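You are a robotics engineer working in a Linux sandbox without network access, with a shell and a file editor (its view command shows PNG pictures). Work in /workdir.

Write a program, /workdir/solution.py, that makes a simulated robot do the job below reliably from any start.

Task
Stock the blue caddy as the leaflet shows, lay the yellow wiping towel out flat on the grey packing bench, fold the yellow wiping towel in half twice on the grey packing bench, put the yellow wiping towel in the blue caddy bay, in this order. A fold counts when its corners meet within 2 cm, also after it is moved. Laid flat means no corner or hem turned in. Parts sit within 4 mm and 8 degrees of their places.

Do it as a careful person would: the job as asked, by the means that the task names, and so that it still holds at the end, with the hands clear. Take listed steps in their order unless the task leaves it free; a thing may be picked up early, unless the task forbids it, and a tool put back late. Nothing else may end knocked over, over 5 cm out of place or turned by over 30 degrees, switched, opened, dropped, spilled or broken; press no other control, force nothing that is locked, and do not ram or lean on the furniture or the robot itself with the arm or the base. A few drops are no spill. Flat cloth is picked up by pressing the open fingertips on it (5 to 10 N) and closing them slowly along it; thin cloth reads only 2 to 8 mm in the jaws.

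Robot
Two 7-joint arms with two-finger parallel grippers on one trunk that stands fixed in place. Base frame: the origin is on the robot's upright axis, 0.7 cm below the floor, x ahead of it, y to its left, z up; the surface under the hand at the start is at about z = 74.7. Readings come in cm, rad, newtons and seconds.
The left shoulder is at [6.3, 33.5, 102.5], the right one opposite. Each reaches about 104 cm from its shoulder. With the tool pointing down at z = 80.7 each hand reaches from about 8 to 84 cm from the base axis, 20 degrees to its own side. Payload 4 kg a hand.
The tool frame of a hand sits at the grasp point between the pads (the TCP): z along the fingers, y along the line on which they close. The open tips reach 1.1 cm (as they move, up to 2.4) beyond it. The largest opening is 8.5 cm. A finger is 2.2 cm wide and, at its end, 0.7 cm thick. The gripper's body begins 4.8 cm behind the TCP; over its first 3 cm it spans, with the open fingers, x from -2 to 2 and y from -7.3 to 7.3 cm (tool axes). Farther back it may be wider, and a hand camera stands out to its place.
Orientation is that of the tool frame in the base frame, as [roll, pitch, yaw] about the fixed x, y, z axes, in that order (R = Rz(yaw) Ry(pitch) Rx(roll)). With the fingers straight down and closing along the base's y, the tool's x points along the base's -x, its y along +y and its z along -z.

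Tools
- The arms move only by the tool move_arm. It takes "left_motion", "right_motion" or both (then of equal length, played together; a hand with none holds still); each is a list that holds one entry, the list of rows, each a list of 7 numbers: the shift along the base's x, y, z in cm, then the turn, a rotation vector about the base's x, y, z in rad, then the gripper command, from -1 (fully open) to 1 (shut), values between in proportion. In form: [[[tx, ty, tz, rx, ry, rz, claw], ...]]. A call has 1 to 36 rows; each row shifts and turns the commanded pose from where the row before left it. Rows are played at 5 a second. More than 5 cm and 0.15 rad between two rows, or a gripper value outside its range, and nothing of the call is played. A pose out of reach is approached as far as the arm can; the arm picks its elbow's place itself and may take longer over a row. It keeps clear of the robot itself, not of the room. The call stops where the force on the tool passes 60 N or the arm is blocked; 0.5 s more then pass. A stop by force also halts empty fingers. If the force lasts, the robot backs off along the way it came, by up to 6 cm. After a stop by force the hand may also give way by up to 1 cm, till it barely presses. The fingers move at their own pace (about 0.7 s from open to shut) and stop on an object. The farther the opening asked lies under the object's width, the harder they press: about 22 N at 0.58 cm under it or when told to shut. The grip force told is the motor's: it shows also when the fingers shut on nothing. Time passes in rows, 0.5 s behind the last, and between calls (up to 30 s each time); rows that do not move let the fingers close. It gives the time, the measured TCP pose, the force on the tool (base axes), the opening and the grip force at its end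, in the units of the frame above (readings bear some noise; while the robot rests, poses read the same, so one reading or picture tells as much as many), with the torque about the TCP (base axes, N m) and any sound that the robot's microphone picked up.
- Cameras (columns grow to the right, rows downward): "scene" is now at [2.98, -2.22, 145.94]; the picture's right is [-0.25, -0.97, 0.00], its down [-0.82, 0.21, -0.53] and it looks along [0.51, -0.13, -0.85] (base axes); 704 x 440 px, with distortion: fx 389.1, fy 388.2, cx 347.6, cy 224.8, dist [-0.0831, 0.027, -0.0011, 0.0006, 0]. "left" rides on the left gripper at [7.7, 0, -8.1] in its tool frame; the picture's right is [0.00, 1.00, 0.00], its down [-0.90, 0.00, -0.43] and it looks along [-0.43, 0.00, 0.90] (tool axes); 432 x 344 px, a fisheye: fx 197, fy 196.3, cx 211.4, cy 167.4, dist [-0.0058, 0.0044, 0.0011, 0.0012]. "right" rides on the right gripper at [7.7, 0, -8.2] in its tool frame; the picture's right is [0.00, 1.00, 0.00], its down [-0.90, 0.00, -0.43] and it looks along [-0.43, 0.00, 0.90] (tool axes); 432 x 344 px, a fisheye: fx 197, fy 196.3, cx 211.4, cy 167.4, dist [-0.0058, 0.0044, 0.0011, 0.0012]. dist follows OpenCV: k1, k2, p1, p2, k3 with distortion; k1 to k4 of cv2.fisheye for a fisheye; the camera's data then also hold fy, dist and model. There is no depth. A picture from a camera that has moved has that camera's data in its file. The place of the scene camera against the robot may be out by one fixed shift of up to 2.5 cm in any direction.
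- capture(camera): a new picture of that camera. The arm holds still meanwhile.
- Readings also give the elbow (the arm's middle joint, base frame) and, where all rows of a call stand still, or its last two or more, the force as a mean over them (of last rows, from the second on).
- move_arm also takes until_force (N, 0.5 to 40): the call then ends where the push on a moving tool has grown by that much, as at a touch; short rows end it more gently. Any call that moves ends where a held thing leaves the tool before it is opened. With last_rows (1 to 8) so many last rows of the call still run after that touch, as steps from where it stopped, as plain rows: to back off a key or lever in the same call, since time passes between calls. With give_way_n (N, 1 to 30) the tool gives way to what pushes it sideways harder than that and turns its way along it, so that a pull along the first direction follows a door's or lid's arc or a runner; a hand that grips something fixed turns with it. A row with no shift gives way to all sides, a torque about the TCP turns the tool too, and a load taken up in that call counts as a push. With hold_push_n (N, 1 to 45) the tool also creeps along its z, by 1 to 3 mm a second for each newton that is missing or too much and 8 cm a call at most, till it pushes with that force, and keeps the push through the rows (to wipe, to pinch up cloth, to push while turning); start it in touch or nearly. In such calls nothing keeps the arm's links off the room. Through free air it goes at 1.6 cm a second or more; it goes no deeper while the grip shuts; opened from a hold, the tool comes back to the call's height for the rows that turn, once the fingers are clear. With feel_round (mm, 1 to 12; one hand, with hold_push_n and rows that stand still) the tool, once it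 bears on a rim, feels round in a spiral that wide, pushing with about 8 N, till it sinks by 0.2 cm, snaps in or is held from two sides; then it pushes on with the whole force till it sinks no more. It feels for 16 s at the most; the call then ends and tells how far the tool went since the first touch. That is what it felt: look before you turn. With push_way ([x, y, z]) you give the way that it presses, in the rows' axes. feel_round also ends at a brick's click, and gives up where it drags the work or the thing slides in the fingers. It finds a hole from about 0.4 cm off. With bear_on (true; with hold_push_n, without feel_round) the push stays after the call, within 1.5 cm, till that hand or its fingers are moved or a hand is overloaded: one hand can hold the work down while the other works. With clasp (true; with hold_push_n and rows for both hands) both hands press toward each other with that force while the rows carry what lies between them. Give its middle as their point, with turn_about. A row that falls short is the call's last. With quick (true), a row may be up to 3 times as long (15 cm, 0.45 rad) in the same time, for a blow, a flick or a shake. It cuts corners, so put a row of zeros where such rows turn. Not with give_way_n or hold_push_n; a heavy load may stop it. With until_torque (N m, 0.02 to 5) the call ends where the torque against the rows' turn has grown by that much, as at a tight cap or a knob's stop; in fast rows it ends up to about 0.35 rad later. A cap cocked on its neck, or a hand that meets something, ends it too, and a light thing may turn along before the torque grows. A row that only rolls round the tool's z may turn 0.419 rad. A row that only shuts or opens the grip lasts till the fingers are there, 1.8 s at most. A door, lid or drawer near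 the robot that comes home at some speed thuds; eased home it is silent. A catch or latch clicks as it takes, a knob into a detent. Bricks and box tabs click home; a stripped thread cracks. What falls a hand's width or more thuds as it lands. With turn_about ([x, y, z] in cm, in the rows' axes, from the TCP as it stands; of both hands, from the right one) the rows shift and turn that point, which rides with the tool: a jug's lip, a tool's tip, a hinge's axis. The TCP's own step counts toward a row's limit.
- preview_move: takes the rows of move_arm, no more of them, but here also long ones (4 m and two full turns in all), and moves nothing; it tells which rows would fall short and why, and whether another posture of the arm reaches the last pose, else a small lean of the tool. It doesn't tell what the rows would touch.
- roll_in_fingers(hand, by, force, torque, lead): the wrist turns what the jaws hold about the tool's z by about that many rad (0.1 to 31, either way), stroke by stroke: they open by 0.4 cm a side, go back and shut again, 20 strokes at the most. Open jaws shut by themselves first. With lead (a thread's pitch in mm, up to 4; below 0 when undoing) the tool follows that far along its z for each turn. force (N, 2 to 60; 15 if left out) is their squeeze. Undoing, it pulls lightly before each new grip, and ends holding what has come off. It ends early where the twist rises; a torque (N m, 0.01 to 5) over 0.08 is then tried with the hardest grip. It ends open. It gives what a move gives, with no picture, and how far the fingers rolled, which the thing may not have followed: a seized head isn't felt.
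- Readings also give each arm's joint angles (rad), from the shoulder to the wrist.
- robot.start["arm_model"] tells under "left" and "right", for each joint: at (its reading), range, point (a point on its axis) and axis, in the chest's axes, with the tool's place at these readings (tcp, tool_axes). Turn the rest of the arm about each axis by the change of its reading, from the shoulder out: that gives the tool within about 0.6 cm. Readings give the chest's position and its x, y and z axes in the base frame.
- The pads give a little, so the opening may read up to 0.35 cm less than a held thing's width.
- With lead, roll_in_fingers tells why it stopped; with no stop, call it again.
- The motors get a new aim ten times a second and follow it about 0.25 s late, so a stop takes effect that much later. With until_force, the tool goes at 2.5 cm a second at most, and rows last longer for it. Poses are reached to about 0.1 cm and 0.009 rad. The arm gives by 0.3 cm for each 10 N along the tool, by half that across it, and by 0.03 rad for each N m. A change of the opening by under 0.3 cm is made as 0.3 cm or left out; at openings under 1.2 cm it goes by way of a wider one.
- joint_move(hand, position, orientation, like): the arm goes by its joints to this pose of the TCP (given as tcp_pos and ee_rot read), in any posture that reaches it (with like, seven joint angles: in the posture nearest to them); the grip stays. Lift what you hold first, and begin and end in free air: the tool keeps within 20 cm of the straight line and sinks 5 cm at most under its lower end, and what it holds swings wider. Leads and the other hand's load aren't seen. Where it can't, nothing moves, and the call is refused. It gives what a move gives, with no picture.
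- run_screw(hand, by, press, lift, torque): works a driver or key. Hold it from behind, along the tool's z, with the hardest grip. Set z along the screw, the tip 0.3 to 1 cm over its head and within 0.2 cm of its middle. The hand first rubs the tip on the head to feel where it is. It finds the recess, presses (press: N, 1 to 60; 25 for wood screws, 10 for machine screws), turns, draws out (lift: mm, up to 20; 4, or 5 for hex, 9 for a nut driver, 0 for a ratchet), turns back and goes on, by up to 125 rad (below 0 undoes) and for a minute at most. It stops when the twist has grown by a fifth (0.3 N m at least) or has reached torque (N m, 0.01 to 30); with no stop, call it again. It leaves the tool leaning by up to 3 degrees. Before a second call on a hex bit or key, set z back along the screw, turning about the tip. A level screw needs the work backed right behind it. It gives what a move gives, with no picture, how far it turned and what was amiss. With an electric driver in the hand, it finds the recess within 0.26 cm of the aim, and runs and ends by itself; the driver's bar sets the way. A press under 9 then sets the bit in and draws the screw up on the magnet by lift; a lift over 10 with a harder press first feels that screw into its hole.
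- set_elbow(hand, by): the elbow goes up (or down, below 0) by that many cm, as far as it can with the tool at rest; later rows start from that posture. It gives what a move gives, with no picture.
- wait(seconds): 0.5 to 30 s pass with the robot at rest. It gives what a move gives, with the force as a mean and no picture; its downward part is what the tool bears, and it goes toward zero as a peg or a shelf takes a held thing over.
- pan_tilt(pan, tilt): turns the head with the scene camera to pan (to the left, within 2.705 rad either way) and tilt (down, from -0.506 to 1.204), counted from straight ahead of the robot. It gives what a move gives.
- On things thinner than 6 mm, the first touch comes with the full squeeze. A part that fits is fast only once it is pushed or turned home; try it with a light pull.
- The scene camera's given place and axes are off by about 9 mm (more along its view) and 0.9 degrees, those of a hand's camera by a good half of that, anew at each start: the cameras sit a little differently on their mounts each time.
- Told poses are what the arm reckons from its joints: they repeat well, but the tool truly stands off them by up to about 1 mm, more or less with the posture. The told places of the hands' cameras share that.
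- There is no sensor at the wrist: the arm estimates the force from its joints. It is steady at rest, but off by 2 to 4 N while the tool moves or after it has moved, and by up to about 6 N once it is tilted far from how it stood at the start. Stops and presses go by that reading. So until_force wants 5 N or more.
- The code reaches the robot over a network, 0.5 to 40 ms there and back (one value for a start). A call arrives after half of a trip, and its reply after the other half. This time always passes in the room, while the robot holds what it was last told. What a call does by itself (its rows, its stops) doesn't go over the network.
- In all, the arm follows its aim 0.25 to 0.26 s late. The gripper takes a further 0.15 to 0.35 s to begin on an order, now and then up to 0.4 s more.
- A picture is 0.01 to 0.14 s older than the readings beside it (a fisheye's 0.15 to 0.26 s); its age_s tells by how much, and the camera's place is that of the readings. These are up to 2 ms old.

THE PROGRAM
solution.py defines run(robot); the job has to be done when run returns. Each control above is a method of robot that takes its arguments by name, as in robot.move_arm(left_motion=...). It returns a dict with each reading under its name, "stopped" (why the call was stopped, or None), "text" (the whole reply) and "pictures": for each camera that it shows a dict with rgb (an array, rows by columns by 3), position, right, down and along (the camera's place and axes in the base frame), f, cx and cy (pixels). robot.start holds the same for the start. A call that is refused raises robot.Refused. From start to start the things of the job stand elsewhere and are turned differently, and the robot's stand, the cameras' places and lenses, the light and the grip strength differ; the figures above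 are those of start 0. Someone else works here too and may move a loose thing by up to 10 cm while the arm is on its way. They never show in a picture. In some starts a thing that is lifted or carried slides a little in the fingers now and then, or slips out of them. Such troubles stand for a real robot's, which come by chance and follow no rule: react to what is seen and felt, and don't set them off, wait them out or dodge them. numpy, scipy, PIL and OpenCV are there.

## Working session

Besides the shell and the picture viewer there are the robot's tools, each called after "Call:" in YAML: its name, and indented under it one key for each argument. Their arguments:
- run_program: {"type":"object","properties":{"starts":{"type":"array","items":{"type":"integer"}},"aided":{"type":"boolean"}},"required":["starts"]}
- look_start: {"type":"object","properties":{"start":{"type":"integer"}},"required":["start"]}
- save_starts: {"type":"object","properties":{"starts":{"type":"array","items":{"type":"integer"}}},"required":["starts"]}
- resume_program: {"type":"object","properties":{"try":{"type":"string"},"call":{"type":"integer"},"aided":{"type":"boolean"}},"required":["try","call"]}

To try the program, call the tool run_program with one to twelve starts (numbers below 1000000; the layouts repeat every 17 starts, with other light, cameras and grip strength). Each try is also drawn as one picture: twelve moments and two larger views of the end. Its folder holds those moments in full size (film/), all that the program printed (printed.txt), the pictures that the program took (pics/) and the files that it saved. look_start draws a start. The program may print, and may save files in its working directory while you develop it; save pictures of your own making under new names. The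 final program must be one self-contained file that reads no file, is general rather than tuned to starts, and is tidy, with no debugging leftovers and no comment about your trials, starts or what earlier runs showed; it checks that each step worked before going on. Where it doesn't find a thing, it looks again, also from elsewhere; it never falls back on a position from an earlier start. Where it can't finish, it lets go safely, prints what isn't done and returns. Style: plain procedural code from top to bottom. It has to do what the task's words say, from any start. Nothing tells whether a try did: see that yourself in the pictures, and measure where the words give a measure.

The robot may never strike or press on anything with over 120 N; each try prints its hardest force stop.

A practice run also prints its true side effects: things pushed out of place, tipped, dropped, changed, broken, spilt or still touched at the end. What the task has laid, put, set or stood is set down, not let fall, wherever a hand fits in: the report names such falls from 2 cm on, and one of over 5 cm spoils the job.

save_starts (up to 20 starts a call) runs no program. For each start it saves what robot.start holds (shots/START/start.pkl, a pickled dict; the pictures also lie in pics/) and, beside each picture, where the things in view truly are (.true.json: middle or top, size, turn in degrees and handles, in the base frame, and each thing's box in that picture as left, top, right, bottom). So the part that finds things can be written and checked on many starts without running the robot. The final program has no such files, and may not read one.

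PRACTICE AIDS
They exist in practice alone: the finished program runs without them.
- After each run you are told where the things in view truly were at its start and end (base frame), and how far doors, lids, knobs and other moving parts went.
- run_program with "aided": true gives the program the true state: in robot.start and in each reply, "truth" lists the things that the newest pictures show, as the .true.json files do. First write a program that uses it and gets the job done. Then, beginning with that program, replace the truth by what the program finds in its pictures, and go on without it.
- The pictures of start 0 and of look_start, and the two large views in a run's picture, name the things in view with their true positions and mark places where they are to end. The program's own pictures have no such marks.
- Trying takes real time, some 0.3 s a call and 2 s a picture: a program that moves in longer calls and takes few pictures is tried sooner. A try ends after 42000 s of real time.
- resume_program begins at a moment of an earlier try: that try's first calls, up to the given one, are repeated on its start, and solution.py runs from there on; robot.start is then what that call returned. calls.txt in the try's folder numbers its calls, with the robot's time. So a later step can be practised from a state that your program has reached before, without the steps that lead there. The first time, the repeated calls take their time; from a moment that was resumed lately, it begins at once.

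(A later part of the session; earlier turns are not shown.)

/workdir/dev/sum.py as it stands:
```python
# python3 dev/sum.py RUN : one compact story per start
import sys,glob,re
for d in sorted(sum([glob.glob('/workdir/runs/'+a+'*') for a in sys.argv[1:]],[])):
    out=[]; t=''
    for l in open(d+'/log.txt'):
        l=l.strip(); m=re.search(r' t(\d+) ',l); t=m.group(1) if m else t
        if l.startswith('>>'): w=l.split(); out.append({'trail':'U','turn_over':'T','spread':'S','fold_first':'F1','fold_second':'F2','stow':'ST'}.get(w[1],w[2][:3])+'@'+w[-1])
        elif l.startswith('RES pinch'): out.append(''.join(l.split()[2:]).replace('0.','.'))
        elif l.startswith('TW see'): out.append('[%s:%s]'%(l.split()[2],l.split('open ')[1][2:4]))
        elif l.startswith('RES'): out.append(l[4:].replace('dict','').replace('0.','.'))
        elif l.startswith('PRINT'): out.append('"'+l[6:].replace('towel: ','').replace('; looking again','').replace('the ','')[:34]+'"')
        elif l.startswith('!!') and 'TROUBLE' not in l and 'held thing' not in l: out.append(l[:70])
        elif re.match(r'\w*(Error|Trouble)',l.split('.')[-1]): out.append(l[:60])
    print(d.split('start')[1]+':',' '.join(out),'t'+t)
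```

Call:
run_program:
  starts: [17,18,19,21,24,25,26,27,29,33,49,95]
  aided: true

```text
start 17: the program ran to its end; ended at 1119 s after 444 calls; force stops 0; side effects: none; picture: runs/055_start17/film.png
truly, at the start (base frame, cm): soda wash bottle middle [64.7, 42.7, 79.8], turned -95.0 degrees; top-up water bottle middle [63.9, 35.1, 80.8], turned -95.0 degrees; terminal grease tub middle [56.7, 43.4, 76.7], turned -95.0 degrees; bulb hydrometer middle [34.7, 41.7, 80.7], turned 45.0 degrees; spare fuse tube middle [71.1, 35.2, 76.9], turned 46.0 degrees; plus post adapter middle [72.3, 40.0, 75.9], turned 159.0 degrees; minus post adapter middle [34.4, 47.9, 75.9], turned 95.0 degrees; terminal brush middle [77.8, 42.0, 77.8], turned -149.0 degrees; yellow wiping towel middle [48.9, -7.4, 75.4], its own corners [[46.9, -11.0, 73.8], [39.0, -5.2, 73.8], [46.3, 1.5, 75.7], [56.8, -20.0, 73.8]], 30% lying open; grey packing bench top [66.8, -20.2, 73.5], turned -95.0 degrees; blue caddy bay top [45.4, 19.1, 74.0], turned -95.0 degrees; supplies stand middle [52.4, 40.0, 74.5], turned -95.0 degrees; blue call-out caddy middle [50.9, 18.6, 75.3], turned -95.0 degrees; blue work t-shirt middle [46.6, -39.7, 77.6], its own corners (two of the hem, then the upper outer ends) [[52.2, -26.7, 73.7], [48.4, -39.9, 73.6], [39.7, -30.5, 73.8], [55.0, -33.5, 73.6]], the middle of its top edge [44.4, -53.5, 74.4], 13% lying open
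truly, at the end (base frame, cm): soda wash bottle middle [64.7, 42.7, 79.8], turned -95.0 degrees; top-up water bottle middle [63.9, 35.1, 80.8], turned -95.0 degrees; terminal grease tub middle [56.7, 43.4, 76.7], turned -95.0 degrees; bulb hydrometer middle [34.7, 41.7, 80.7], turned 45.0 degrees; spare fuse tube middle [71.1, 35.2, 76.9], turned 46.0 degrees; minus post adapter middle [34.4, 47.9, 75.9], turned 95.0 degrees; terminal brush middle [77.8, 42.0, 77.8], turned -149.0 degrees; yellow wiping towel middle [45.0, 17.8, 75.2], its own corners [[51.9, 9.0, 74.8], [51.4, 9.5, 74.3], [52.2, 9.2, 76.0], [51.9, 8.0, 75.9]], 26% lying open; grey packing bench top [66.8, -20.2, 73.5], turned -95.0 degrees; blue caddy bay top [45.4, 19.1, 74.0], turned -95.0 degrees; blue work t-shirt middle [46.5, -39.7, 77.6], its own corners (two of the hem, then the upper outer ends) [[52.4, -26.6, 73.7], [48.4, -39.9, 73.6], [39.7, -30.5, 73.7], [55.0, -33.5, 73.6]], the middle of its top edge [44.4, -53.5, 74.4], 13% lying open; supplies stand middle [52.4, 40.0, 74.5], turned -95.0 degrees; blue call-out caddy middle [50.9, 18.6, 75.3], turned -95.0 degrees

start 18: the program ran to its end; ended at 439 s after 164 calls; force stops 0; side effects: none; picture: runs/055_start18/film.png
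truly, at the start (base frame, cm): soda wash bottle middle [75.7, 31.9, 79.6], turned -1.0 degrees; top-up water bottle middle [59.7, 31.7, 81.1], turned -95.0 degrees; terminal grease tub middle [68.9, 35.6, 76.5], turned -80.0 degrees; bulb hydrometer middle [51.7, 32.3, 81.5], turned -95.0 degrees; spare fuse tube middle [31.2, 40.6, 77.2], turned 42.0 degrees; plus post adapter middle [43.8, 33.0, 76.7], turned -95.0 degrees; minus post adapter middle [59.3, 39.2, 76.7], turned 116.0 degrees; terminal brush middle [28.6, 31.9, 78.1], turned 28.0 degrees; yellow wiping towel middle [45.1, -10.9, 75.7], its own corners [[43.1, -14.6, 74.1], [35.1, -8.9, 74.1], [42.4, -2.1, 76.0], [53.1, -23.5, 74.1]], 30% lying open; grey packing bench top [63.1, -23.7, 73.8], turned -95.0 degrees; blue caddy bay top [41.3, 15.4, 74.3], turned -95.0 degrees; blue call-out caddy middle [46.8, 15.0, 75.6], turned -95.0 degrees; supplies stand middle [48.1, 36.5, 74.8], turned -95.0 degrees; blue work t-shirt middle [43.0, -43.3, 77.9], its own corners (two of the hem, then the upper outer ends) [[48.5, -30.2, 74.0], [44.8, -43.5, 73.9], [36.1, -34.2, 74.1], [51.4, -37.1, 73.9]], the middle of its top edge [41.0, -57.2, 74.7], 13% lying open
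truly, at the end (base frame, cm): soda wash bottle middle [75.7, 31.9, 79.6], turned -1.0 degrees; top-up water bottle middle [59.7, 31.7, 81.1], turned -95.0 degrees; terminal grease tub middle [68.9, 35.6, 76.5], turned -80.0 degrees; bulb hydrometer middle [51.7, 32.3, 81.5], turned -95.0 degrees; spare fuse tube middle [31.2, 40.6, 77.2], turned 42.0 degrees; plus post adapter middle [43.8, 33.0, 76.7], turned -95.0 degrees; minus post adapter middle [59.3, 39.2, 76.7], turned 116.0 degrees; terminal brush middle [28.6, 31.9, 78.1], turned 28.0 degrees; yellow wiping towel middle [44.0, -13.6, 74.4], its own corners [[60.9, -7.8, 74.1], [61.5, -7.1, 74.6], [28.0, -4.2, 75.0], [27.7, -4.5, 74.1]], 51% lying open; grey packing bench top [63.1, -23.7, 73.8], turned -95.0 degrees; blue caddy bay top [41.4, 15.5, 74.3], turned -95.0 degrees; blue work t-shirt middle [43.0, -43.3, 77.9], its own corners (two of the hem, then the upper outer ends) [[47.7, -29.5, 74.0], [44.8, -43.5, 73.9], [36.1, -34.2, 74.1], [51.4, -37.1, 73.9]], the middle of its top edge [41.0, -57.2, 74.7], 13% lying open
CRASH Trouble('a pose was out of reach')

start 19: the program ran to its end; ended at 1212 s after 447 calls; force stops 0; side effects: wiping towel is still touched; picture: runs/055_start19/film.png
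truly, at the start (base frame, cm): soda wash bottle middle [63.8, 44.8, 81.0], turned -100.0 degrees; top-up water bottle middle [83.6, 45.8, 81.5], turned -147.0 degrees; terminal grease tub middle [56.0, 52.6, 78.0], turned -88.0 degrees; bulb hydrometer middle [82.7, 53.9, 82.0], turned -138.0 degrees; spare fuse tube middle [34.0, 48.8, 78.1], turned 151.0 degrees; plus post adapter middle [48.2, 44.7, 77.7], turned -88.0 degrees; minus post adapter middle [33.1, 55.6, 77.2], turned 107.0 degrees; terminal brush middle [40.2, 44.5, 79.6], turned -88.0 degrees; yellow wiping towel middle [54.6, 1.2, 76.7], its own corners [[53.0, -2.7, 75.1], [44.5, 2.1, 75.1], [50.9, 9.7, 77.0], [64.0, -10.4, 75.1]], 30% lying open; grey packing bench top [73.9, -9.3, 74.8], turned -88.0 degrees; blue caddy bay top [47.8, 27.0, 75.3], turned -88.0 degrees; supplies stand middle [52.1, 48.6, 75.7], turned -88.0 degrees; blue call-out caddy middle [53.3, 27.2, 76.6], turned -88.0 degrees; blue work t-shirt middle [56.2, -31.2, 78.9], its own corners (two of the hem, then the upper outer ends) [[60.2, -17.5, 74.9], [58.0, -31.2, 74.9], [48.3, -22.9, 75.0], [63.8, -24.0, 74.9]], the middle of its top edge [55.8, -45.2, 75.7], 13% lying open
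truly, at the end (base frame, cm): soda wash bottle middle [63.8, 44.8, 81.0], turned -100.0 degrees; top-up water bottle middle [83.6, 45.8, 81.5], turned -147.0 degrees; terminal grease tub middle [56.0, 52.6, 78.0], turned -88.0 degrees; bulb hydrometer middle [82.7, 53.9, 82.0], turned -138.0 degrees; spare fuse tube middle [34.0, 48.8, 78.1], turned 151.0 degrees; plus post adapter middle [48.2, 44.7, 77.7], turned -88.0 degrees; minus post adapter middle [33.1, 55.6, 77.2], turned 107.0 degrees; terminal brush middle [40.2, 44.5, 79.6], turned -88.0 degrees; yellow wiping towel middle [43.8, -6.6, 75.5], its own corners [[42.3, -25.7, 76.5], [59.5, -7.7, 75.1], [35.4, 15.0, 75.1], [57.4, -3.8, 75.1]], 49% lying open; grey packing bench top [73.9, -9.3, 74.8], turned -88.0 degrees; blue caddy bay top [47.8, 27.2, 75.3], turned -89.0 degrees; blue work t-shirt middle [55.9, -31.1, 78.7], its own corners (two of the hem, then the upper outer ends) [[59.0, -17.2, 74.9], [58.0, -31.2, 74.9], [48.3, -22.9, 74.9], [63.8, -24.0, 74.9]], the middle of its top edge [55.8, -45.2, 75.7], 13% lying open; blue call-out caddy middle [53.3, 27.3, 76.6], turned -89.0 degrees
towel: the right hand did not get the towel; looking again
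CRASH RuntimeError('dev limit')

start 21: the program ran to its end; ended at 1239 s after 457 calls; force stops 0; side effects: wiping towel is still touched; picture: runs/055_start21/film.png
truly, at the start (base frame, cm): soda wash bottle middle [62.4, 48.5, 80.4], turned -87.0 degrees; top-up water bottle middle [62.8, 40.9, 81.4], turned -87.0 degrees; terminal grease tub middle [54.4, 48.0, 77.4], turned -87.0 degrees; bulb hydrometer middle [54.8, 40.4, 81.9], turned -87.0 degrees; spare fuse tube middle [46.4, 47.6, 78.0], turned -87.0 degrees; plus post adapter middle [73.7, 35.5, 76.6], turned 34.0 degrees; minus post adapter middle [31.5, 40.0, 76.6], turned 2.0 degrees; terminal brush middle [38.8, 39.5, 79.0], turned -87.0 degrees; yellow wiping towel middle [54.7, -3.1, 76.1], its own corners [[53.2, -7.1, 74.5], [44.5, -2.6, 74.5], [50.6, 5.2, 76.4], [64.5, -14.3, 74.5]], 30% lying open; grey packing bench top [74.4, -12.9, 74.2], turned -86.0 degrees; blue caddy bay top [46.8, 22.4, 74.7], turned -86.0 degrees; supplies stand middle [50.6, 44.0, 75.1], turned -87.0 degrees; blue call-out caddy middle [52.3, 22.8, 76.0], turned -86.0 degrees; blue work t-shirt middle [57.6, -35.5, 78.3], its own corners (two of the hem, then the upper outer ends) [[61.0, -21.6, 74.4], [59.5, -35.4, 74.3], [49.4, -27.5, 74.4], [65.0, -28.0, 74.3]], the middle of its top edge [57.8, -49.4, 75.1], 13% lying open
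truly, at the end (base frame, cm): bulb hydrometer middle [54.8, 40.4, 81.9], turned -87.0 degrees; plus post adapter middle [73.7, 35.5, 76.6], turned 34.0 degrees; minus post adapter middle [31.5, 40.0, 76.6], turned 2.0 degrees; terminal brush middle [38.8, 39.5, 79.0], turned -87.0 degrees; yellow wiping towel middle [52.9, -5.7, 74.5], its own corners [[70.5, -20.9, 75.0], [37.8, -23.9, 74.5], [34.6, 9.1, 74.5], [67.5, 12.3, 74.5]], 98% lying open; grey packing bench top [74.4, -12.9, 74.2], turned -86.0 degrees; blue caddy bay top [46.8, 22.3, 74.7], turned -86.0 degrees; blue call-out caddy middle [52.3, 22.7, 76.0], turned -86.0 degrees; blue work t-shirt middle [56.3, -35.2, 77.8], its own corners (two of the hem, then the upper outer ends) [[58.2, -21.0, 74.4], [59.2, -35.5, 74.4], [49.1, -27.6, 74.4], [65.0, -28.0, 74.3]], the middle of its top edge [57.8, -49.4, 75.1], 14% lying open
CRASH RuntimeError('dev limit')

start 24: the program ran to its end; ended at 841 s after 314 calls; force stops 0; side effects: none; picture: runs/055_start24/film.png
truly, at the start (base frame, cm): soda wash bottle middle [60.0, 38.9, 79.5], turned -93.0 degrees; top-up water bottle middle [59.6, 31.3, 80.5], turned -93.0 degrees; terminal grease tub middle [76.1, 28.0, 75.9], turned -142.0 degrees; bulb hydrometer middle [52.5, 40.4, 80.9], turned -109.0 degrees; spare fuse tube middle [30.1, 39.0, 76.6], turned 70.0 degrees; plus post adapter middle [48.0, 44.7, 75.6], turned 176.0 degrees; minus post adapter middle [37.6, 44.8, 75.6], turned 48.0 degrees; terminal brush middle [35.6, 32.7, 78.0], turned -93.0 degrees; yellow wiping towel middle [46.1, -11.7, 75.1], its own corners [[44.2, -15.4, 73.5], [36.1, -9.9, 73.5], [43.2, -2.9, 75.5], [54.5, -24.0, 73.5]],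 30% lying open; grey packing bench top [64.5, -23.9, 73.2], turned -93.0 degrees; blue caddy bay top [41.7, 14.6, 73.7], turned -93.0 degrees; supplies stand middle [47.8, 35.8, 74.2], turned -93.0 degrees; blue call-out caddy middle [47.1, 14.3, 75.0], turned -93.0 degrees; blue work t-shirt middle [44.9, -44.1, 77.3], its own corners (two of the hem, then the upper outer ends) [[50.0, -30.8, 73.4], [46.7, -44.3, 73.4], [37.8, -35.1, 73.5], [53.1, -37.6, 73.3]], the middle of its top edge [43.3, -58.0, 74.1], 13% lying open
truly, at the end (base frame, cm): soda wash bottle middle [60.0, 38.9, 79.5], turned -93.0 degrees; top-up water bottle middle [59.6, 31.3, 80.5], turned -93.0 degrees; terminal grease tub middle [76.1, 28.0, 75.9], turned -142.0 degrees; bulb hydrometer middle [52.5, 40.4, 80.9], turned -109.0 degrees; spare fuse tube middle [30.1, 39.0, 76.6], turned 70.0 degrees; plus post adapter middle [48.0, 44.7, 75.6], turned 176.0 degrees; minus post adapter middle [37.6, 44.8, 75.6], turned 48.0 degrees; terminal brush middle [35.6, 32.7, 78.0], turned -93.0 degrees; yellow wiping towel middle [33.4, -23.9, 74.5], its own corners [[30.2, -40.8, 75.6], [40.6, -10.5, 73.5], [46.4, -16.2, 73.5], [25.7, -39.6, 75.2]], 34% lying open; grey packing bench top [64.5, -23.9, 73.2], turned -93.0 degrees; blue caddy bay top [41.7, 14.6, 73.7], turned -93.0 degrees; blue work t-shirt middle [44.8, -44.0, 77.3], its own corners (two of the hem, then the upper outer ends) [[49.0, -30.2, 73.4], [46.7, -44.3, 73.4], [37.5, -35.2, 73.3], [53.1, -37.6, 73.3]], the middle of its top edge [43.3, -58.0, 74.1], 13% lying open; blue call-out caddy middle [47.1, 14.3, 75.0], turned -93.0 degrees
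towel: a pose was out of reach; looking again
CRASH Trouble('a pose was out of reach')

start 25: the program ran to its end; ended at 1257 s after 466 calls; force stops 0; side effects: wiping towel is still touched; picture: runs/055_start25/film.png
truly, at the start (base frame, cm): soda wash bottle middle [63.9, 48.8, 80.8], turned -86.0 degrees; top-up water bottle middle [64.4, 41.2, 81.8], turned -86.0 degrees; terminal grease tub middle [80.9, 45.9, 77.2], turned 164.0 degrees; bulb hydrometer middle [55.9, 47.0, 82.2], turned -61.0 degrees; spare fuse tube middle [55.7, 53.2, 77.9], turned -132.0 degrees; plus post adapter middle [35.9, 35.7, 76.9], turned -1.0 degrees; minus post adapter middle [72.6, 45.9, 76.9], turned -85.0 degrees; terminal brush middle [34.4, 47.5, 78.8], turned 51.0 degrees; yellow wiping towel middle [56.2, -3.1, 76.4], its own corners [[54.8, -7.0, 74.8], [46.0, -2.5, 74.8], [52.2, 5.2, 76.8], [66.0, -14.4, 74.8]], 30% lying open; grey packing bench top [75.9, -13.0, 74.5], turned -86.0 degrees; blue caddy bay top [48.6, 22.4, 75.0], turned -86.0 degrees; supplies stand middle [52.1, 44.2, 75.5], turned -86.0 degrees; blue call-out caddy middle [54.0, 22.8, 76.3], turned -86.0 degrees; blue work t-shirt middle [58.9, -35.5, 78.6], its own corners (two of the hem, then the upper outer ends) [[62.4, -21.7, 74.7], [60.7, -35.4, 74.7], [50.7, -27.4, 74.8], [66.3, -28.0, 74.6]], the middle of its top edge [59.0, -49.4, 75.4], 13% lying open
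truly, at the end (base frame, cm): top-up water bottle middle [64.4, 41.2, 81.8], turned -86.0 degrees; plus post adapter middle [35.9, 35.7, 76.9], turned -1.0 degrees; terminal brush middle [34.4, 47.5, 78.8], turned 51.0 degrees; yellow wiping towel middle [55.0, -6.1, 74.9], its own corners [[39.7, -23.2, 75.0], [37.2, 8.7, 74.8], [70.8, 10.9, 74.8], [73.1, -20.9, 74.9]], 96% lying open; blue caddy bay top [48.6, 22.4, 75.0], turned -86.0 degrees; blue call-out caddy middle [54.0, 22.8, 76.3], turned -86.0 degrees; blue work t-shirt middle [58.9, -35.4, 78.6], its own corners (two of the hem, then the upper outer ends) [[61.6, -21.6, 74.7], [60.7, -35.4, 74.7], [50.6, -27.4, 74.7], [66.3, -28.0, 74.6]], the middle of its top edge [59.0, -49.4, 75.4], 13% lying open
CRASH RuntimeError('dev limit')

start 26: the program ran to its end; ended at 1192 s after 454 calls; force stops 0; side effects: none; picture: runs/055_start26/film.png
truly, at the start (base frame, cm): soda wash bottle middle [77.8, 36.7, 80.7], turned -174.0 degrees; top-up water bottle middle [56.5, 43.9, 82.2], turned -90.0 degrees; terminal grease tub middle [48.4, 51.4, 78.1], turned -90.0 degrees; bulb hydrometer middle [73.3, 42.8, 82.1], turned 78.0 degrees; spare fuse tube middle [27.0, 55.9, 78.3], turned 176.0 degrees; plus post adapter middle [40.5, 43.7, 77.8], turned -90.0 degrees; minus post adapter middle [47.0, 56.5, 77.3], turned -132.0 degrees; terminal brush middle [26.0, 43.6, 79.2], turned 118.0 degrees; yellow wiping towel middle [45.8, 0.1, 76.8], its own corners [[44.1, -3.7, 75.2], [35.7, 1.2, 75.2], [42.3, 8.6, 77.2], [54.9, -11.7, 75.2]], 30% lying open; grey packing bench top [64.9, -10.9, 74.9], turned -90.0 degrees; blue caddy bay top [39.6, 26.0, 75.4], turned -90.0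 degrees; supplies stand middle [44.4, 47.6, 75.9], turned -90.0 degrees; blue call-out caddy middle [45.1, 26.1, 76.7], turned -90.0 degrees; blue work t-shirt middle [46.7, -32.4, 79.0], its own corners (two of the hem, then the upper outer ends) [[50.9, -18.8, 75.1], [48.5, -32.4, 75.1], [39.0, -23.9, 75.2], [54.5, -25.4, 75.0]], the middle of its top edge [45.9, -46.3, 75.8], 13% lying open
truly, at the end (base frame, cm): soda wash bottle middle [77.8, 36.7, 80.7], turned -174.0 degrees; top-up water bottle middle [56.5, 43.9, 82.2], turned -90.0 degrees; terminal grease tub middle [48.4, 51.4, 78.1], turned -90.0 degrees; bulb hydrometer middle [73.3, 42.8, 82.1], turned 78.0 degrees; spare fuse tube middle [27.0, 55.9, 78.3], turned 176.0 degrees; plus post adapter middle [40.5, 43.7, 77.8], turned -90.0 degrees; minus post adapter middle [47.0, 56.5, 77.3], turned -132.0 degrees; terminal brush middle [26.0, 43.6, 79.2], turned 118.0 degrees; yellow wiping towel middle [30.1, -12.5, 76.4], its own corners [[32.8, -2.8, 75.2], [29.0, -28.6, 75.3], [30.4, -28.0, 80.0], [28.4, 1.7, 76.6]], 33% lying open; grey packing bench top [64.9, -10.9, 74.9], turned -90.0 degrees; blue caddy bay top [39.7, 26.0, 75.4], turned -89.0 degrees; blue work t-shirt middle [46.3, -32.2, 78.8], its own corners (two of the hem, then the upper outer ends) [[48.5, -18.2, 75.1], [48.4, -32.4, 75.1], [38.7, -23.7, 75.0], [54.5, -25.4, 75.0]], the middle of its top edge [45.9, -46.3, 75.8], 13% lying open; supplies stand middle [44.4, 47.6, 75.9], turned -90.0 degrees; blue call-out caddy middle [45.1, 26.1, 76.7], turned -89.0 degrees; folded blue t-shirt middle [69.7, -63.1, 77.9], turned -88.0 degrees; folded blue t-shirt middle [71.4, -62.6, 75.8], turned -91.0 degrees
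towel: the towel cannot be reached there; looking again
towel: the towel cannot be reached there; looking again
CRASH RuntimeError('dev limit')

start 27: the program ran to its end; ended at 1251 s after 455 calls; force stops 0; side effects: none; picture: runs/055_start27/film.png
truly, at the start (base frame, cm): soda wash bottle middle [44.5, 72.1, 81.1], turned 62.0 degrees; top-up water bottle middle [55.6, 86.9, 81.6], turned 60.0 degrees; terminal grease tub middle [33.5, 74.6, 78.1], turned -59.0 degrees; bulb hydrometer middle [37.5, 68.1, 82.6], turned -59.0 degrees; spare fuse tube middle [26.7, 70.4, 78.7], turned -59.0 degrees; plus post adapter middle [58.2, 72.2, 77.3], turned 17.0 degrees; minus post adapter middle [18.0, 70.3, 77.3], turned 21.0 degrees; terminal brush middle [18.3, 56.6, 79.2], turned -132.0 degrees; yellow wiping towel middle [57.7, 29.2, 76.8], its own corners [[58.3, 25.1, 75.2], [48.5, 25.0, 75.2], [50.3, 34.7, 77.1], [71.6, 23.8, 75.2]], 30% lying open; grey packing bench top [79.8, 29.6, 74.9], turned -59.0 degrees; blue caddy bay top [39.1, 48.3, 75.4], turned -59.0 degrees; blue call-out caddy middle [43.7, 51.2, 76.7], turned -59.0 degrees; supplies stand middle [32.1, 69.2, 75.8], turned -59.0 degrees; blue work t-shirt middle [75.2, 1.9, 79.0], its own corners (two of the hem, then the upper outer ends) [[71.9, 15.7, 75.1], [76.8, 2.8, 75.0], [64.2, 5.2, 75.2], [78.3, 11.9, 75.0]], the middle of its top edge [81.7, -10.5, 75.8], 13% lying open
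truly, at the end (base frame, cm): soda wash bottle middle [44.5, 72.1, 81.1], turned 62.0 degrees; top-up water bottle middle [55.6, 86.9, 81.6], turned 60.0 degrees; terminal grease tub middle [33.5, 74.6, 78.1], turned -59.0 degrees; bulb hydrometer middle [37.5, 68.1, 82.6], turned -59.0 degrees; spare fuse tube middle [26.7, 70.4, 78.7], turned -59.0 degrees; plus post adapter middle [58.2, 72.2, 77.3], turned 17.0 degrees; minus post adapter middle [18.0, 70.3, 77.3], turned 21.0 degrees; yellow wiping towel middle [66.3, 31.8, 76.1], its own corners [[68.5, 43.2, 76.7], [68.1, 42.9, 75.9], [68.2, 42.1, 75.2], [68.0, 42.4, 77.1]], 27% lying open; grey packing bench top [79.8, 29.6, 74.9], turned -59.0 degrees; blue work t-shirt middle [75.1, 1.9, 79.0], its own corners (two of the hem, then the upper outer ends) [[71.0, 15.7, 75.1], [76.8, 2.8, 75.0], [64.1, 5.2, 75.0], [78.3, 11.9, 75.0]], the middle of its top edge [81.7, -10.5, 75.8], 13% lying open; blue call-out caddy middle [43.7, 51.3, 76.7], turned -58.0 degrees; call-out leaflet middle [81.2, 84.6, 88.2], turned -59.0 degrees
towel: the towel cannot be reached there; looking again
towel: a move was stopped: stopped in row 10 (left hand): the held thing left the tool; the commanded pose is now the measured one; looking again
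CRASH RuntimeError('dev limit')

start 29: the program ran to its end; ended at 1331 s after 502 calls; force stops 0; side effects: wiping towel is still touched; picture: runs/055_start29/film.png
truly, at the start (base frame, cm): soda wash bottle middle [49.6, 57.0, 80.0], turned 48.0 degrees; top-up water bottle middle [59.2, 50.9, 81.0], turned -78.0 degrees; terminal grease tub middle [77.2, 54.3, 76.4], turned 114.0 degrees; bulb hydrometer middle [41.5, 55.4, 81.4], turned -9.0 degrees; spare fuse tube middle [67.2, 60.3, 77.1], turned 97.0 degrees; plus post adapter middle [43.6, 47.7, 76.6], turned -78.0 degrees; minus post adapter middle [30.7, 41.2, 76.1], turned -7.0 degrees; terminal brush middle [28.8, 52.2, 78.0], turned 116.0 degrees; yellow wiping towel middle [57.4, 5.9, 75.6], its own corners [[56.5, 1.8, 74.0], [47.3, 5.1, 74.0], [52.3, 13.6, 76.0], [68.7, -3.9, 74.0]], 30% lying open; grey packing bench top [78.3, -1.1, 73.7], turned -78.0 degrees; blue caddy bay top [46.3, 30.1, 74.2], turned -78.0 degrees; supplies stand middle [46.7, 52.2, 74.7], turned -78.0 degrees; blue call-out caddy middle [51.6, 31.3, 75.5], turned -78.0 degrees
truly, at the end (base frame, cm): soda wash bottle middle [49.6, 57.0, 80.0], turned 48.0 degrees; top-up water bottle middle [59.2, 50.9, 81.0], turned -78.0 degrees; terminal grease tub middle [77.2, 54.3, 76.4], turned 114.0 degrees; bulb hydrometer middle [41.5, 55.4, 81.4], turned -9.0 degrees; spare fuse tube middle [67.2, 60.3, 77.1], turned 97.0 degrees; plus post adapter middle [43.6, 47.7, 76.6], turned -78.0 degrees; minus post adapter middle [30.7, 41.2, 76.1], turned -7.0 degrees; terminal brush middle [28.8, 52.2, 78.0], turned 116.0 degrees; yellow wiping towel middle [44.9, 29.9, 75.4], its own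 corners [[53.0, 22.7, 74.5], [54.1, 22.8, 75.2], [53.9, 22.5, 76.3], [53.0, 24.3, 76.6]], 26% lying open; grey packing bench top [78.3, -1.1, 73.7], turned -78.0 degrees; blue caddy bay top [46.3, 30.1, 74.2], turned -78.0 degrees; blue call-out caddy middle [51.6, 31.3, 75.5], turned -78.0 degrees; supplies stand middle [46.7, 52.2, 74.7], turned -78.0 degrees; blue work t-shirt middle [64.5, -25.7, 77.7], its own corners (two of the hem, then the upper outer ends) [[67.9, -11.4, 74.4], [66.4, -25.4, 73.9], [55.3, -18.9, 74.0], [70.9, -17.3, 73.8]], the middle of its top edge [66.7, -39.6, 74.6], 13% lying open
towel: the right hand did not get the towel; looking again
CRASH RuntimeError('dev limit')

start 33: the program ran to its end; ended at 1199 s after 453 calls; force stops 0; side effects: wiping towel is still touched; picture: runs/055_start33/film.png
truly, at the start (base frame, cm): soda wash bottle middle [81.4, 35.7, 79.2], turned -110.0 degrees; top-up water bottle middle [61.7, 39.7, 80.7], turned -89.0 degrees; terminal grease tub middle [53.6, 47.2, 76.6], turned -89.0 degrees; bulb hydrometer middle [53.7, 39.6, 81.1], turned -89.0 degrees; spare fuse tube middle [31.7, 38.8, 76.8], turned 103.0 degrees; plus post adapter middle [45.7, 39.5, 76.3], turned -89.0 degrees; minus post adapter middle [35.4, 51.6, 75.8], turned 9.0 degrees; terminal brush middle [62.2, 46.8, 78.2], turned 139.0 degrees; yellow wiping towel middle [51.3, -4.2, 75.3], its own corners [[49.7, -8.0, 73.7], [41.2, -3.1, 73.7], [47.7, 4.4, 75.6], [60.5, -15.9, 73.7]], 30% lying open; grey packing bench top [70.4, -15.1, 73.4], turned -89.0 degrees; blue caddy bay top [45.0, 21.8, 73.9], turned -89.0 degrees; supplies stand middle [49.7, 43.3, 74.4], turned -89.0 degrees;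 blue call-out caddy middle [50.5, 21.8, 75.2], turned -89.0 degrees; blue work t-shirt middle [52.3, -36.6, 77.5], its own corners (two of the hem, then the upper outer ends) [[56.5, -23.0, 73.6], [54.2, -36.6, 73.5], [44.6, -28.1, 73.7], [60.1, -29.6, 73.5]], the middle of its top edge [51.7, -50.6, 74.3], 13% lying open
truly, at the end (base frame, cm): soda wash bottle middle [81.4, 35.7, 79.2], turned -110.0 degrees; top-up water bottle middle [61.7, 39.7, 80.7], turned -89.0 degrees; bulb hydrometer middle [53.7, 39.6, 81.1], turned -89.0 degrees; spare fuse tube middle [31.7, 38.8, 76.8], turned 103.0 degrees; plus post adapter middle [45.7, 39.5, 76.3], turned -89.0 degrees; yellow wiping towel middle [57.4, -9.4, 74.3], its own corners [[53.0, -18.3, 73.7], [56.3, -19.8, 73.7], [37.4, -4.7, 73.7], [67.2, 5.2, 73.7]], 56% lying open; grey packing bench top [70.4, -15.1, 73.4], turned -89.0 degrees; blue caddy bay top [45.0, 21.8, 73.9], turned -89.0 degrees; blue call-out caddy middle [50.5, 21.9, 75.2], turned -89.0 degrees; blue work t-shirt middle [52.0, -36.5, 77.3], its own corners (two of the hem, then the upper outer ends) [[57.3, -22.8, 73.6], [54.1, -36.7, 73.6], [44.2, -28.2, 73.5], [60.1, -29.6, 73.5]], the middle of its top edge [51.7, -50.6, 74.3], 13% lying open; supplies stand middle [49.7, 43.3, 74.4], turned -89.0 degrees; call-out leaflet middle [100.3, 30.9, 86.7], turned -89.0 degrees
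towel: the towel cannot be reached there; looking again
CRASH RuntimeError('dev limit')

start 49: the program ran to its end; ended at 1210 s after 458 calls; force stops 0; side effects: wiping towel is still touched; picture: runs/055_start49/film.png
truly, at the start (base frame, cm): soda wash bottle middle [85.2, 36.8, 79.5], turned -5.0 degrees; top-up water bottle middle [67.6, 31.8, 81.0], turned -98.0 degrees; terminal grease tub middle [60.7, 40.4, 76.9], turned -98.0 degrees; bulb hydrometer middle [59.7, 32.8, 81.4], turned -98.0 degrees; spare fuse tube middle [42.2, 47.7, 77.1], turned 99.0 degrees; plus post adapter middle [80.2, 39.4, 76.1], turned 145.0 degrees; minus post adapter middle [38.2, 40.3, 76.1], turned 12.0 degrees; terminal brush middle [37.7, 33.4, 78.0], turned -98.0 degrees; yellow wiping towel middle [50.9, -10.1, 75.6], its own corners [[48.7, -13.6, 74.0], [41.0, -7.5, 74.0], [48.6, -1.1, 76.0], [58.2, -23.0, 74.0]], 30% lying open; grey packing bench top [68.2, -23.6, 73.7], turned -98.0 degrees; blue caddy bay top [48.5, 16.5, 74.2], turned -98.0 degrees; supplies stand middle [56.2, 37.1, 74.7], turned -98.0 degrees; blue call-out caddy middle [53.9, 15.8, 75.5], turned -98.0 degrees; blue work t-shirt middle [47.2, -42.3, 77.8], its own corners (two of the hem, then the upper outer ends) [[53.3, -29.5, 73.9], [49.0, -42.6, 73.9], [40.7, -32.8, 74.0], [55.9, -36.5, 73.8]], the middle of its top edge [44.5, -56.0, 74.6], 13% lying open
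truly, at the end (base frame, cm): soda wash bottle middle [85.2, 36.8, 79.5], turned -5.0 degrees; top-up water bottle middle [67.6, 31.8, 81.0], turned -98.0 degrees; terminal grease tub middle [60.7, 40.4, 76.9], turned -98.0 degrees; bulb hydrometer middle [59.7, 32.8, 81.4], turned -98.0 degrees; spare fuse tube middle [42.2, 47.7, 77.1], turned 99.0 degrees; plus post adapter middle [80.2, 39.4, 76.1], turned 145.0 degrees; terminal brush middle [37.7, 33.4, 78.0], turned -98.0 degrees; yellow wiping towel middle [49.2, -13.0, 74.1], its own corners [[63.3, -30.2, 74.0], [29.9, -25.4, 74.4], [34.6, 4.4, 74.2], [67.7, -0.4, 74.0]], 93% lying open; grey packing bench top [68.2, -23.6, 73.7], turned -98.0 degrees; blue caddy bay top [48.5, 16.5, 74.2], turned -98.0 degrees; blue call-out caddy middle [53.9, 15.8, 75.5], turned -98.0 degrees; blue work t-shirt middle [46.5, -42.0, 77.5], its own corners (two of the hem, then the upper outer ends) [[50.7, -29.0, 73.9], [48.8, -42.6, 73.9], [40.4, -32.8, 73.9], [55.9, -36.5, 73.8]], the middle of its top edge [44.5, -56.0, 74.6], 13% lying open
CRASH RuntimeError('dev limit')

start 95: the program ran to its end; ended at 1239 s after 494 calls; force stops 0; side effects: none; picture: runs/055_start95/film.png
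truly, at the start (base frame, cm): soda wash bottle middle [76.3, 36.5, 79.7], turned 17.0 degrees; top-up water bottle middle [94.6, 39.1, 80.2], turned 15.0 degrees; terminal grease tub middle [70.2, 45.9, 76.6], turned -104.0 degrees; bulb hydrometer middle [68.5, 38.5, 81.1], turned -104.0 degrees; spare fuse tube middle [62.5, 47.8, 77.3], turned -104.0 degrees; plus post adapter middle [86.0, 26.8, 75.8], turned -28.0 degrees; minus post adapter middle [56.2, 53.9, 75.8], turned -24.0 degrees; terminal brush middle [46.7, 44.0, 77.7], turned -177.0 degrees; yellow wiping towel middle [55.3, -3.2, 75.3], its own corners [[52.7, -6.5, 73.7], [45.8, 0.3, 73.7], [53.9, 5.9, 75.7], [61.3, -16.9, 73.7]], 30% lying open; grey packing bench top [71.1, -18.5, 73.4], turned -104.0 degrees; blue caddy bay top [55.6, 23.4, 73.9], turned -104.0 degrees; supplies stand middle [65.5, 43.2, 74.4], turned -104.0 degrees; blue call-out caddy middle [60.9, 22.2, 75.2], turned -104.0 degrees; blue work t-shirt middle [48.3, -34.9, 77.5], its own corners (two of the hem, then the upper outer ends) [[55.7, -22.8, 73.6], [50.0, -35.4, 73.5], [42.9, -24.8, 73.7], [57.5, -30.0, 73.5]], the middle of its top edge [44.2, -48.3, 74.3], 13% lying open
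truly, at the end (base frame, cm): soda wash bottle middle [76.3, 36.5, 79.7], turned 17.0 degrees; top-up water bottle middle [94.6, 39.1, 80.2], turned 15.0 degrees; terminal grease tub middle [70.2, 45.9, 76.6], turned -104.0 degrees; bulb hydrometer middle [68.5, 38.5, 81.1], turned -104.0 degrees; spare fuse tube middle [62.5, 47.8, 77.3], turned -104.0 degrees; plus post adapter middle [86.0, 26.8, 75.8], turned -28.0 degrees; minus post adapter middle [56.2, 53.9, 75.8], turned -24.0 degrees; terminal brush middle [46.7, 44.0, 77.7], turned -177.0 degrees; yellow wiping towel middle [55.7, 22.6, 75.2], its own corners [[61.8, 13.6, 74.6], [58.7, 12.0, 75.1], [58.1, 12.2, 75.6], [61.6, 15.0, 74.2]], 26% lying open; grey packing bench top [71.1, -18.5, 73.4], turned -104.0 degrees; blue caddy bay top [55.6, 23.5, 73.9], turned -103.0 degrees; blue work t-shirt middle [48.3, -34.9, 77.5], its own corners (two of the hem, then the upper outer ends) [[55.5, -22.7, 73.6], [50.0, -35.4, 73.5], [42.9, -24.8, 73.7], [57.5, -30.0, 73.5]], the middle of its top edge [44.2, -48.3, 74.3], 13% lying open; supplies stand middle [65.5, 43.2, 74.4], turned -104.0 degrees; blue call-out caddy middle [60.9, 22.2, 75.2], turned -103.0 degrees; folded blue t-shirt middle [63.1, -70.3, 76.4], turned -102.0 degrees
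towel: a move was stopped: stopped in row 5 (right hand): the held thing left the tool; the commanded pose is now the measured one; looking again
```

```bash
cd /workdir; python3 dev/sum.py 055 | sed -E 's/\[\(tip[^]]*\]/&\n   /; s/!! CRASH.{50,62}//' 
```

```text
17: [(tip=.6,skew=0,i2=1,stip=.85,push=4,v=7),(tip=.0,skew=10,i2=0,stip=.4,push=6,v=4)]
    [14:30] S@32 U@32 r.59 [17:41] l.85 [20:51] l.40 [23:74] S@91 l.56r.59 [26:98] F1@119 l.40r.40 [29:50] f1 far (-.1 .9) near (-.1 .8) F2@146 l.85r1.04 [34:28] f2 x(-.2 1.5 .4) y(1.0 .1 -.4) z(.3 .8 1.3 2.6) GAP 1.9 ir x(-.1 1.6 .5) y(.9 -.1 -.4) z(.3 .8 1.3 2.7) GAP 1.9 ST@184 l.85 [39:27] st x(.1 1.4 -.5) y(.9 -.1 .1) z(.8 1.4 2.0 3.0) GAP 1.9 ir x(.1 1.4 -.5) y(.9 -.1 .2) z(.8 1.4 2.0 3.0) GAP 1.9 ir x(.1 1.5 -.4) y(.9 -.1 .3) z(.8 1.4 1.9 3.0) GAP 2.0 [44:27] T@235 l.85 [47:37] S@253 l.49r.68 [50:54] U@281 r.43 [53:36] l.79 [56:52] l.49 [59:98] F1@340 l.49r.52 [62:51] f1 far (1.0 .3) near (.9 1.0) F2@367 l.85r.79 [67:27] f2 x(1.0 1.8 .8) y(.1 .1 -.4) z(.3 .9 1.8 2.2) GAP 1.8 ST@393 l.88 [71:26] st x(.0 .6 -1.5) y(.6 .8 .8) z(.8 1.4 2.6 2.5) GAP 2.1 ir x(.2 1.3 -.3) y(.6 .6 1.0) z(.8 1.4 2.5 2.5) GAP 1.6 ir x(.5 1.4 .2) y(.5 .6 .8) z(.8 1.3 2.4 2.5) GAP 1.6 [76:26] t1119
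18: [(tip=.6,skew=10,i2=0,stip=.85,push=6,v=7),(tip=.0,skew=0,i2=1,stip=.4,push=4,v=4)]
    [14:30] S@32 U@32 r.40 [17:37] l.73 [20:55] l.44 [23:63] S@91 l.40r.59 [26:98] S@119 l.53r.64 [29:99] F1@147 l.40r.44 !! NOTE 161 left hand out of reach, approached as far as the arm can:  trouble a pose was out of reach !! NOTE 164 left hand out of reach, approached as far as the arm can:   t439
19: [(tip=0,skew=0,i2=1,stip=.85,push=6,v=4),(tip=.6,skew=10,i2=0,stip=.4,push=4,v=7)]
    [14:30] S@32 U@32 r.76 [17:41] l1.20 [20:48] l.47 [23:68] S@92 l.44r.61 [26:98] S@120 l.44r.47 [29:99] F1@148 l.44r.44 [32:52] f1 far (-.3 .7) near (.0 .9) F2@175 l1.01r.80 [37:27] f2 x(-.3 1.7 -3.5) y(.8 .6 .9) z(.4 .9 1.8 2.8) GAP 5.2 ir x(-.3 1.7 -1.0) y(.8 .5 1.3) z(.4 1.0 1.8 2.9) GAP 2.8 ST@213 l.87 [42:26] st x(-.2 1.7 -.9) y(.8 .6 1.4) z(.9 1.4 2.0 3.1) GAP 2.7 trouble a move was stopped: stopped in row 10 (left hand): the held thing left the tool; the commanded pose is now the measured one [44:27] S@250 U@250 r.65 [47:34] l1.08 [50:49] l.44 [53:52] S@308 U@308 r.47 [56:37] l.72 [59:43] l.68 [62:51] S@366 l.68r.72 [65:50] U@394 r.00 "right hand did not get towel" [68:51] S@413 U@413 r.72 [71:36] l.55 [74:49]  t1212
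21: [(tip=.6,skew=10,i2=0,stip=.85,push=6,v=4),(tip=.0,skew=0,i2=1,stip=.4,push=4,v=7)]
    [14:30] S@32 U@32 r.40 [17:39] l.79 [20:47] l.40 [23:74] S@90 l.43r.43 [26:98] F1@118 l.40r.40 [29:51] f1 far (.5 .6) near (.1 .9) F2@145 l.94r1.01 [34:27] f2 x(.5 .8 -.5) y(.6 .5 -.1) z(.5 1.1 1.7 3.3) GAP 1.5 ST@171 l.94 [38:26] st x(.4 .7 -1.0) y(.6 .3 .1) z(1.0 1.6 2.2 3.6) GAP 1.7 ir x(.5 .8 -.4) y(.6 .2 -.1) z(1.0 1.6 2.2 2.8) GAP 1.3 ir x(.7 1.3 1.2) y(.5 .2 -.7) z(1.0 1.7 2.3 3.4) GAP 1.3 [43:26] T@222 l.83 [46:34] S@240 l.72r.83 [49:49] U@276 r.68 [52:40] l1.08 [55:47] l.43 [58:43] S@334 l.40r.36 [61:42] U@362 r.83 [64:39] l.61 [67:38] l.61 [70:62] S@422 l.43r.43 [73:98] F1@450  t1239
24: [(tip=0,skew=10,i2=1,stip=.4,push=6,v=7),(tip=.6,skew=0,i2=0,stip=.85,push=4,v=4)]
    [14:30] S@32 l.64r.45 [17:50] U@60 r.38 [20:48] l.80 [23:53] l.38 [26:98] S@119 l.45r.61 [29:99] F1@147 l.38r.38 [32:52] f1 far (.2 .7) near (.2 1.3) F2@174 l.80r.83 [37:27] f2 x(.1 1.7 1.2) y(.7 .4 -.2) z(.4 1.0 1.5 2.6) GAP 1.7 ir x(.1 1.7 1.4) y(.8 .4 -.1) z(.4 1.0 1.6 2.6) GAP 1.7 ST@212 l.83 [42:25] st x(-.0 1.4 -.4) y(.8 .3 .2) z(.9 1.5 2.1 3.0) GAP 1.8 ir x(.2 1.5 .6) y(.8 .4 .2) z(.9 1.5 2.1 3.0) GAP 1.5 ir x(.2 1.7 1.4) y(.7 .3 -.0) z(.9 1.5 2.1 3.1) GAP 1.7 [47:26] T@263 l1.31 [50:25] S@281 U@281 r.64 [53:33] l.90 !! NOTE 310 left hand out of reach, approached as far as the arm can:  "a pose was out of reach" !! NOTE 313 left hand out of reach, approached as far as the arm can:  trouble a pose was out of reach !! NOTE 314 left hand out of reach, approached as far as the arm can:   t841
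25: [(tip=0,skew=10,i2=0,stip=.85,push=4,v=7),(tip=.6,skew=0,i2=1,stip=.4,push=6,v=4)]
    [14:30] S@32 U@32 r.65 [17:42] l.84 [20:48] l.43 [23:65] S@90 l.43r.53 [26:99] F1@118 l.65r.43 [29:52] f1 far (.5 .7) near (.5 .9) F2@145 l1.20r.89 [34:26] f2 x(.4 1.4 .4) y(.7 .3 -.6) z(.4 1.0 1.6 2.8) GAP 1.5 ST@171 l.96 [38:26] st x(.3 1.2 -.8) y(.5 -.4 -.8) z(.9 1.5 2.1 3.2) GAP 2.0 ir x(.4 1.4 -.0) y(.5 -.3 -.4) z(.9 1.5 2.1 3.2) GAP 1.4 ir x(.5 1.4 1.1) y(.5 -.3 -.8) z(.9 1.5 2.0 3.2) GAP 1.4 [43:26] T@222 l.89 [46:41] S@240 l.92r.89 [49:39] U@284 r.68 [52:34] l.76 [55:53] l.65 [58:39] S@342 U@342 r.60 [61:53] l.43 [64:53] l.43 [67:96] S@400 l.76r.43 [70:95] S@430 l.43r.43 [73:98] F1@458  t1257
26: [(tip=.6,skew=0,i2=0,stip=.4,push=6,v=4),(tip=.0,skew=10,i2=1,stip=.85,push=4,v=7)]
    [14:30] S@32 U@32 r.72 [17:39] l.84 [20:41] l.76 [23:49] S@92 U@92 r.72 [26:47] l.44 [29:56] l.44 [32:85] S@150 l.44r.44 [35:97] S@178 l.44r.48 [38:00] F1@206 l.44r.44 [41:52] f1 far (-.1 1.0) near (.2 .4) F2@233 l1.00r.88 [46:28] f2 x(.1 2.2 1.5) y(.9 1.4 1.0) z(.4 .8 1.3 3.2) GAP 2.6 ST@259 l.88 [50:27] st x(.1 1.9 .0) y(.9 1.5 1.4) z(.9 1.4 1.9 3.4) GAP 2.4 ir x(.0 1.8 .8) y(.9 1.5 1.4) z(.9 1.4 1.8 3.5) GAP 2.3 ir x(.1 1.9 1.4) y(.9 1.5 1.3) z(.9 1.4 1.8 3.5) GAP 2.4 [55:27] T@310 l1.72 [58:27] S@328 U@328 r1.36 [61:27] l.52 [64:21] "towel cannot be reached there" [66:22] S@378 l.48r.84 [69:35] U@410 r.76 [72:36] l.96 [75:31] "towel cannot be reached there" [77:33] S@454  t1192
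27: [(tip=0,skew=0,i2=0,stip=.4,push=4,v=7),(tip=.6,skew=10,i2=1,stip=.85,push=6,v=4)]
    [14:30] S@32 U@32 r.53 [17:49] l.63 [20:57] l.44 [23:97] S@90 l.48r.76 [26:00] F1@120 l.44r.44 [29:51] f1 far (-.5 -1.6) near (-.3 -1.4) F2@147 l1.15r.88 [34:27] f2 x(.0 -.6 1.3) y(-1.5 -.4 .2) z(.4 .4 2.2 .9) GAP 2.1 ST@173 l1.05 [38:26] st x(.1 -2.5 .7) y(-1.4 .7 -.2) z(1.3 1.1 2.6 1.9) GAP 3.3 ir x(-.0 -1.5 .6) y(-1.4 .9 -.1) z(1.2 1.0 2.6 1.7) GAP 2.7 ir x(-.1 -.4 .9) y(-1.3 .6 -.3) z(1.1 .9 2.4 1.7) GAP 2.0 [43:26] T@224 l1.51 [46:21] S@242 U@242 r1.15 [49:37] l.48 [52:42] "towel cannot be reached there" [54:45] S@286 l.92r.92 [57:62] U@324 r.57 [60:37] l.76 [63:53] l.48 [66:96] S@382 l.80r.48 "a move was stopped: stopped in row" [69:97] F1@414 l.44r.48 [72:52] f1 far (.4 .6) near (.3 .7) F2@441 l1.01r1.07  t1251
29: [(tip=.6,skew=10,i2=1,stip=.4,push=4,v=4),(tip=.0,skew=0,i2=0,stip=.85,push=6,v=7)]
    [14:30] S@32 U@32 r.00 "right hand did not get towel" [17:30] S@51 U@51 r.75 [20:38] l.65 [23:51] l.44 [26:80] S@111 l.48r.48 [29:98] S@139 l.44r.44 [32:98] F1@167 l.68r.65 [35:52] f1 far (.9 .3) near (.8 .3) F2@194 l.88r.82 [40:27] f2 x(.9 1.9 .1) y(.3 .5 .6) z(.5 .9 1.8 2.3) GAP 2.0 ir x(.9 2.0 .2) y(.3 .4 .8) z(.5 .9 1.8 2.3) GAP 2.1 ST@232 l.99 [45:26] st x(.2 .9 -.8) y(.5 .6 1.0) z(1.0 1.5 2.4 2.8) GAP 1.8 ir x(.3 1.4 .0) y(.4 .6 1.0) z(1.0 1.5 2.4 2.8) GAP 1.5 ir x(.4 1.4 1.0) y(.4 .6 1.0) z(1.0 1.4 2.4 2.9) GAP 1.5 [50:26] T@283 l.92 [53:32] S@301 l.68r1.09 [56:41] U@337 r.44 [59:59] l.61 [62:54] l.71 [65:76] S@397 l.44r.41 [68:97] F1@425 l.61r.41 [71:51] f1 far (-.2 1.2) near (-.1 .7) F2@452 l.99r1.16 [76:28] f2 x(-.7 1.1 .1) y(1.1 1.7 -.1) z(.5 1.0 1.7 2.8) GAP 2.1 ST@478 l1.05 [80:25] st x(.1 .4 -1.6) y(1.1 .8 .3) z(1.0 1.7 2.7 3.1) GAP 2.0  t1331
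33: [(tip=0,skew=10,i2=0,stip=.85,push=4,v=4),(tip=.6,skew=0,i2=1,stip=.4,push=6,v=7)]
    [14:30] S@32 l.89r.49 [17:48] U@62 r.57 [20:39] l.43 [23:57] l.43 [26:99] S@120 l.43r.43 [29:99] S@148 l.49r.43 [32:99] F1@176 l.43r.68 [35:51] f1 far (.4 .8) near (.5 .8) F2@203 l.84r.92 [40:27] f2 x(.5 1.9 .8) y(.8 -.0 -.6) z(.4 .8 1.7 2.5) GAP 1.9 ST@229 l.89 [44:25] st x(-.1 1.5 -1.1) y(1.0 .8 .9) z(.9 1.3 2.1 3.0) GAP 2.6 ir x(.3 2.0 1.0) y(1.0 .6 .3) z(.9 1.3 2.0 2.9) GAP 2.1 ir x(.5 2.0 1.6) y(.9 .6 .2) z(.9 1.3 2.0 2.9) GAP 2.1 [49:26] T@280 l.92 [52:25] S@298 l.68r.89 [55:38] U@328 r1.08 [58:31] l1.08 [61:32] "towel cannot be reached there" [63:33] S@372 U@372 r.89 [66:45] l.43 [69:56] l.65 [72:61] S@438 l.65r.81  t1199
49: [(tip=.6,skew=0,i2=0,stip=.4,push=6,v=7),(tip=.0,skew=10,i2=1,stip=.85,push=4,v=4)]
    [14:30] S@32 U@32 r.72 [17:45] l.67 [20:60] l.45 [23:74] S@91 l.51r.48 [26:93] S@119 l.61r.45 [29:98] F1@147 l.45r.67 [32:52] f1 far (.4 .7) near (.1 .7) F2@174 l.96r1.28 [37:28] f2 x(.4 1.2 -.3) y(.7 1.0 .7) z(.3 1.0 1.6 2.2) GAP 1.5 ST@200 l1.15 [41:26] st x(.3 .5 -1.3) y(.4 .2 .1) z(.8 1.4 2.0 2.7) GAP 1.8 ir x(.9 1.1 -.3) y(.5 .3 .3) z(.8 1.5 2.0 2.7) GAP 1.4 ir x(.8 1.1 1.0) y(.5 .3 -.2) z(.8 1.4 2.0 2.6) GAP 1.1 [46:26] T@251 l1.25 [49:26] S@269 U@269 r.80 [52:35] l.48 [55:41] l.48 [58:51] S@330 l.48r.48 [61:41] U@358 r.80 [64:39] l.29 [67:54] l.45 [70:84] S@421 l.61r.48 [73:99] F1@449  t1210
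95: [(tip=0,skew=0,i2=0,stip=.4,push=4,v=4),(tip=.6,skew=10,i2=1,stip=.85,push=6,v=7)]
    [14:30] S@32 U@32 r.43 [17:40] l.75 [20:53] l.41 [23:72] S@90 l.43r.43 [26:99] F1@118 l.41r.41 [29:51] f1 far (.1 .5) near (.3 1.0) F2@145 l.81r.84 [34:27] f2 x(-.0 1.4 .5) y(.6 .3 -1.6) z(.2 .8 1.5 2.1) GAP 2.3 ST@171 l.87 [38:26] st x(-.2 1.5 -.2) y(.6 -.1 -1.1) z(.7 1.2 1.9 2.5) GAP 1.9 ir x(.2 1.9 .9) y(.5 -.2 -1.1) z(.7 1.3 1.9 2.5) GAP 1.9 ir x(.5 2.4 2.3) y(.4 -.3 -1.5) z(.7 1.3 1.6 2.1) GAP 2.8 [43:26] T@222 l.87 [46:38] S@240 U@240 r.41 "a move was stopped: stopped in row" [49:37] S@260 l.61r.81 [52:61] U@292 r.41 [55:43] l.41 [58:55] l.43 [61:72] S@350 l.43r.41 [64:97] F1@378 l.43r.43 [67:52] f1 far (1.3 .2) near (1.1 .8) F2@405 l.84r.81 [72:28] f2 x(1.2 3.3 2.6) y(.3 -2.3 -3.6) z(.2 .6 1.3 2.0) GAP 4.4 ir x(1.2 3.2 2.5) y(.2 -2.5 -3.5) z(.2 .6 1.4 2.1) GAP 4.3 ST@443 l.81 [77:27] st x(.6 3.1 1.7) y(.4 -2.0 -2.6) z(.7 1.3 1.9 2.5) GAP 3.7 ir x(1.1 3.6 3.6) y(.5 -2.0 -2.9) z(.7 1.1 1.7 2.2) GAP 4.6 ir x(1.3 3.6 3.5) y(.5 -2.1 -2.8) z(.7 1.1 1.6 2.1) GAP 4.5 [82:26] t1239
```

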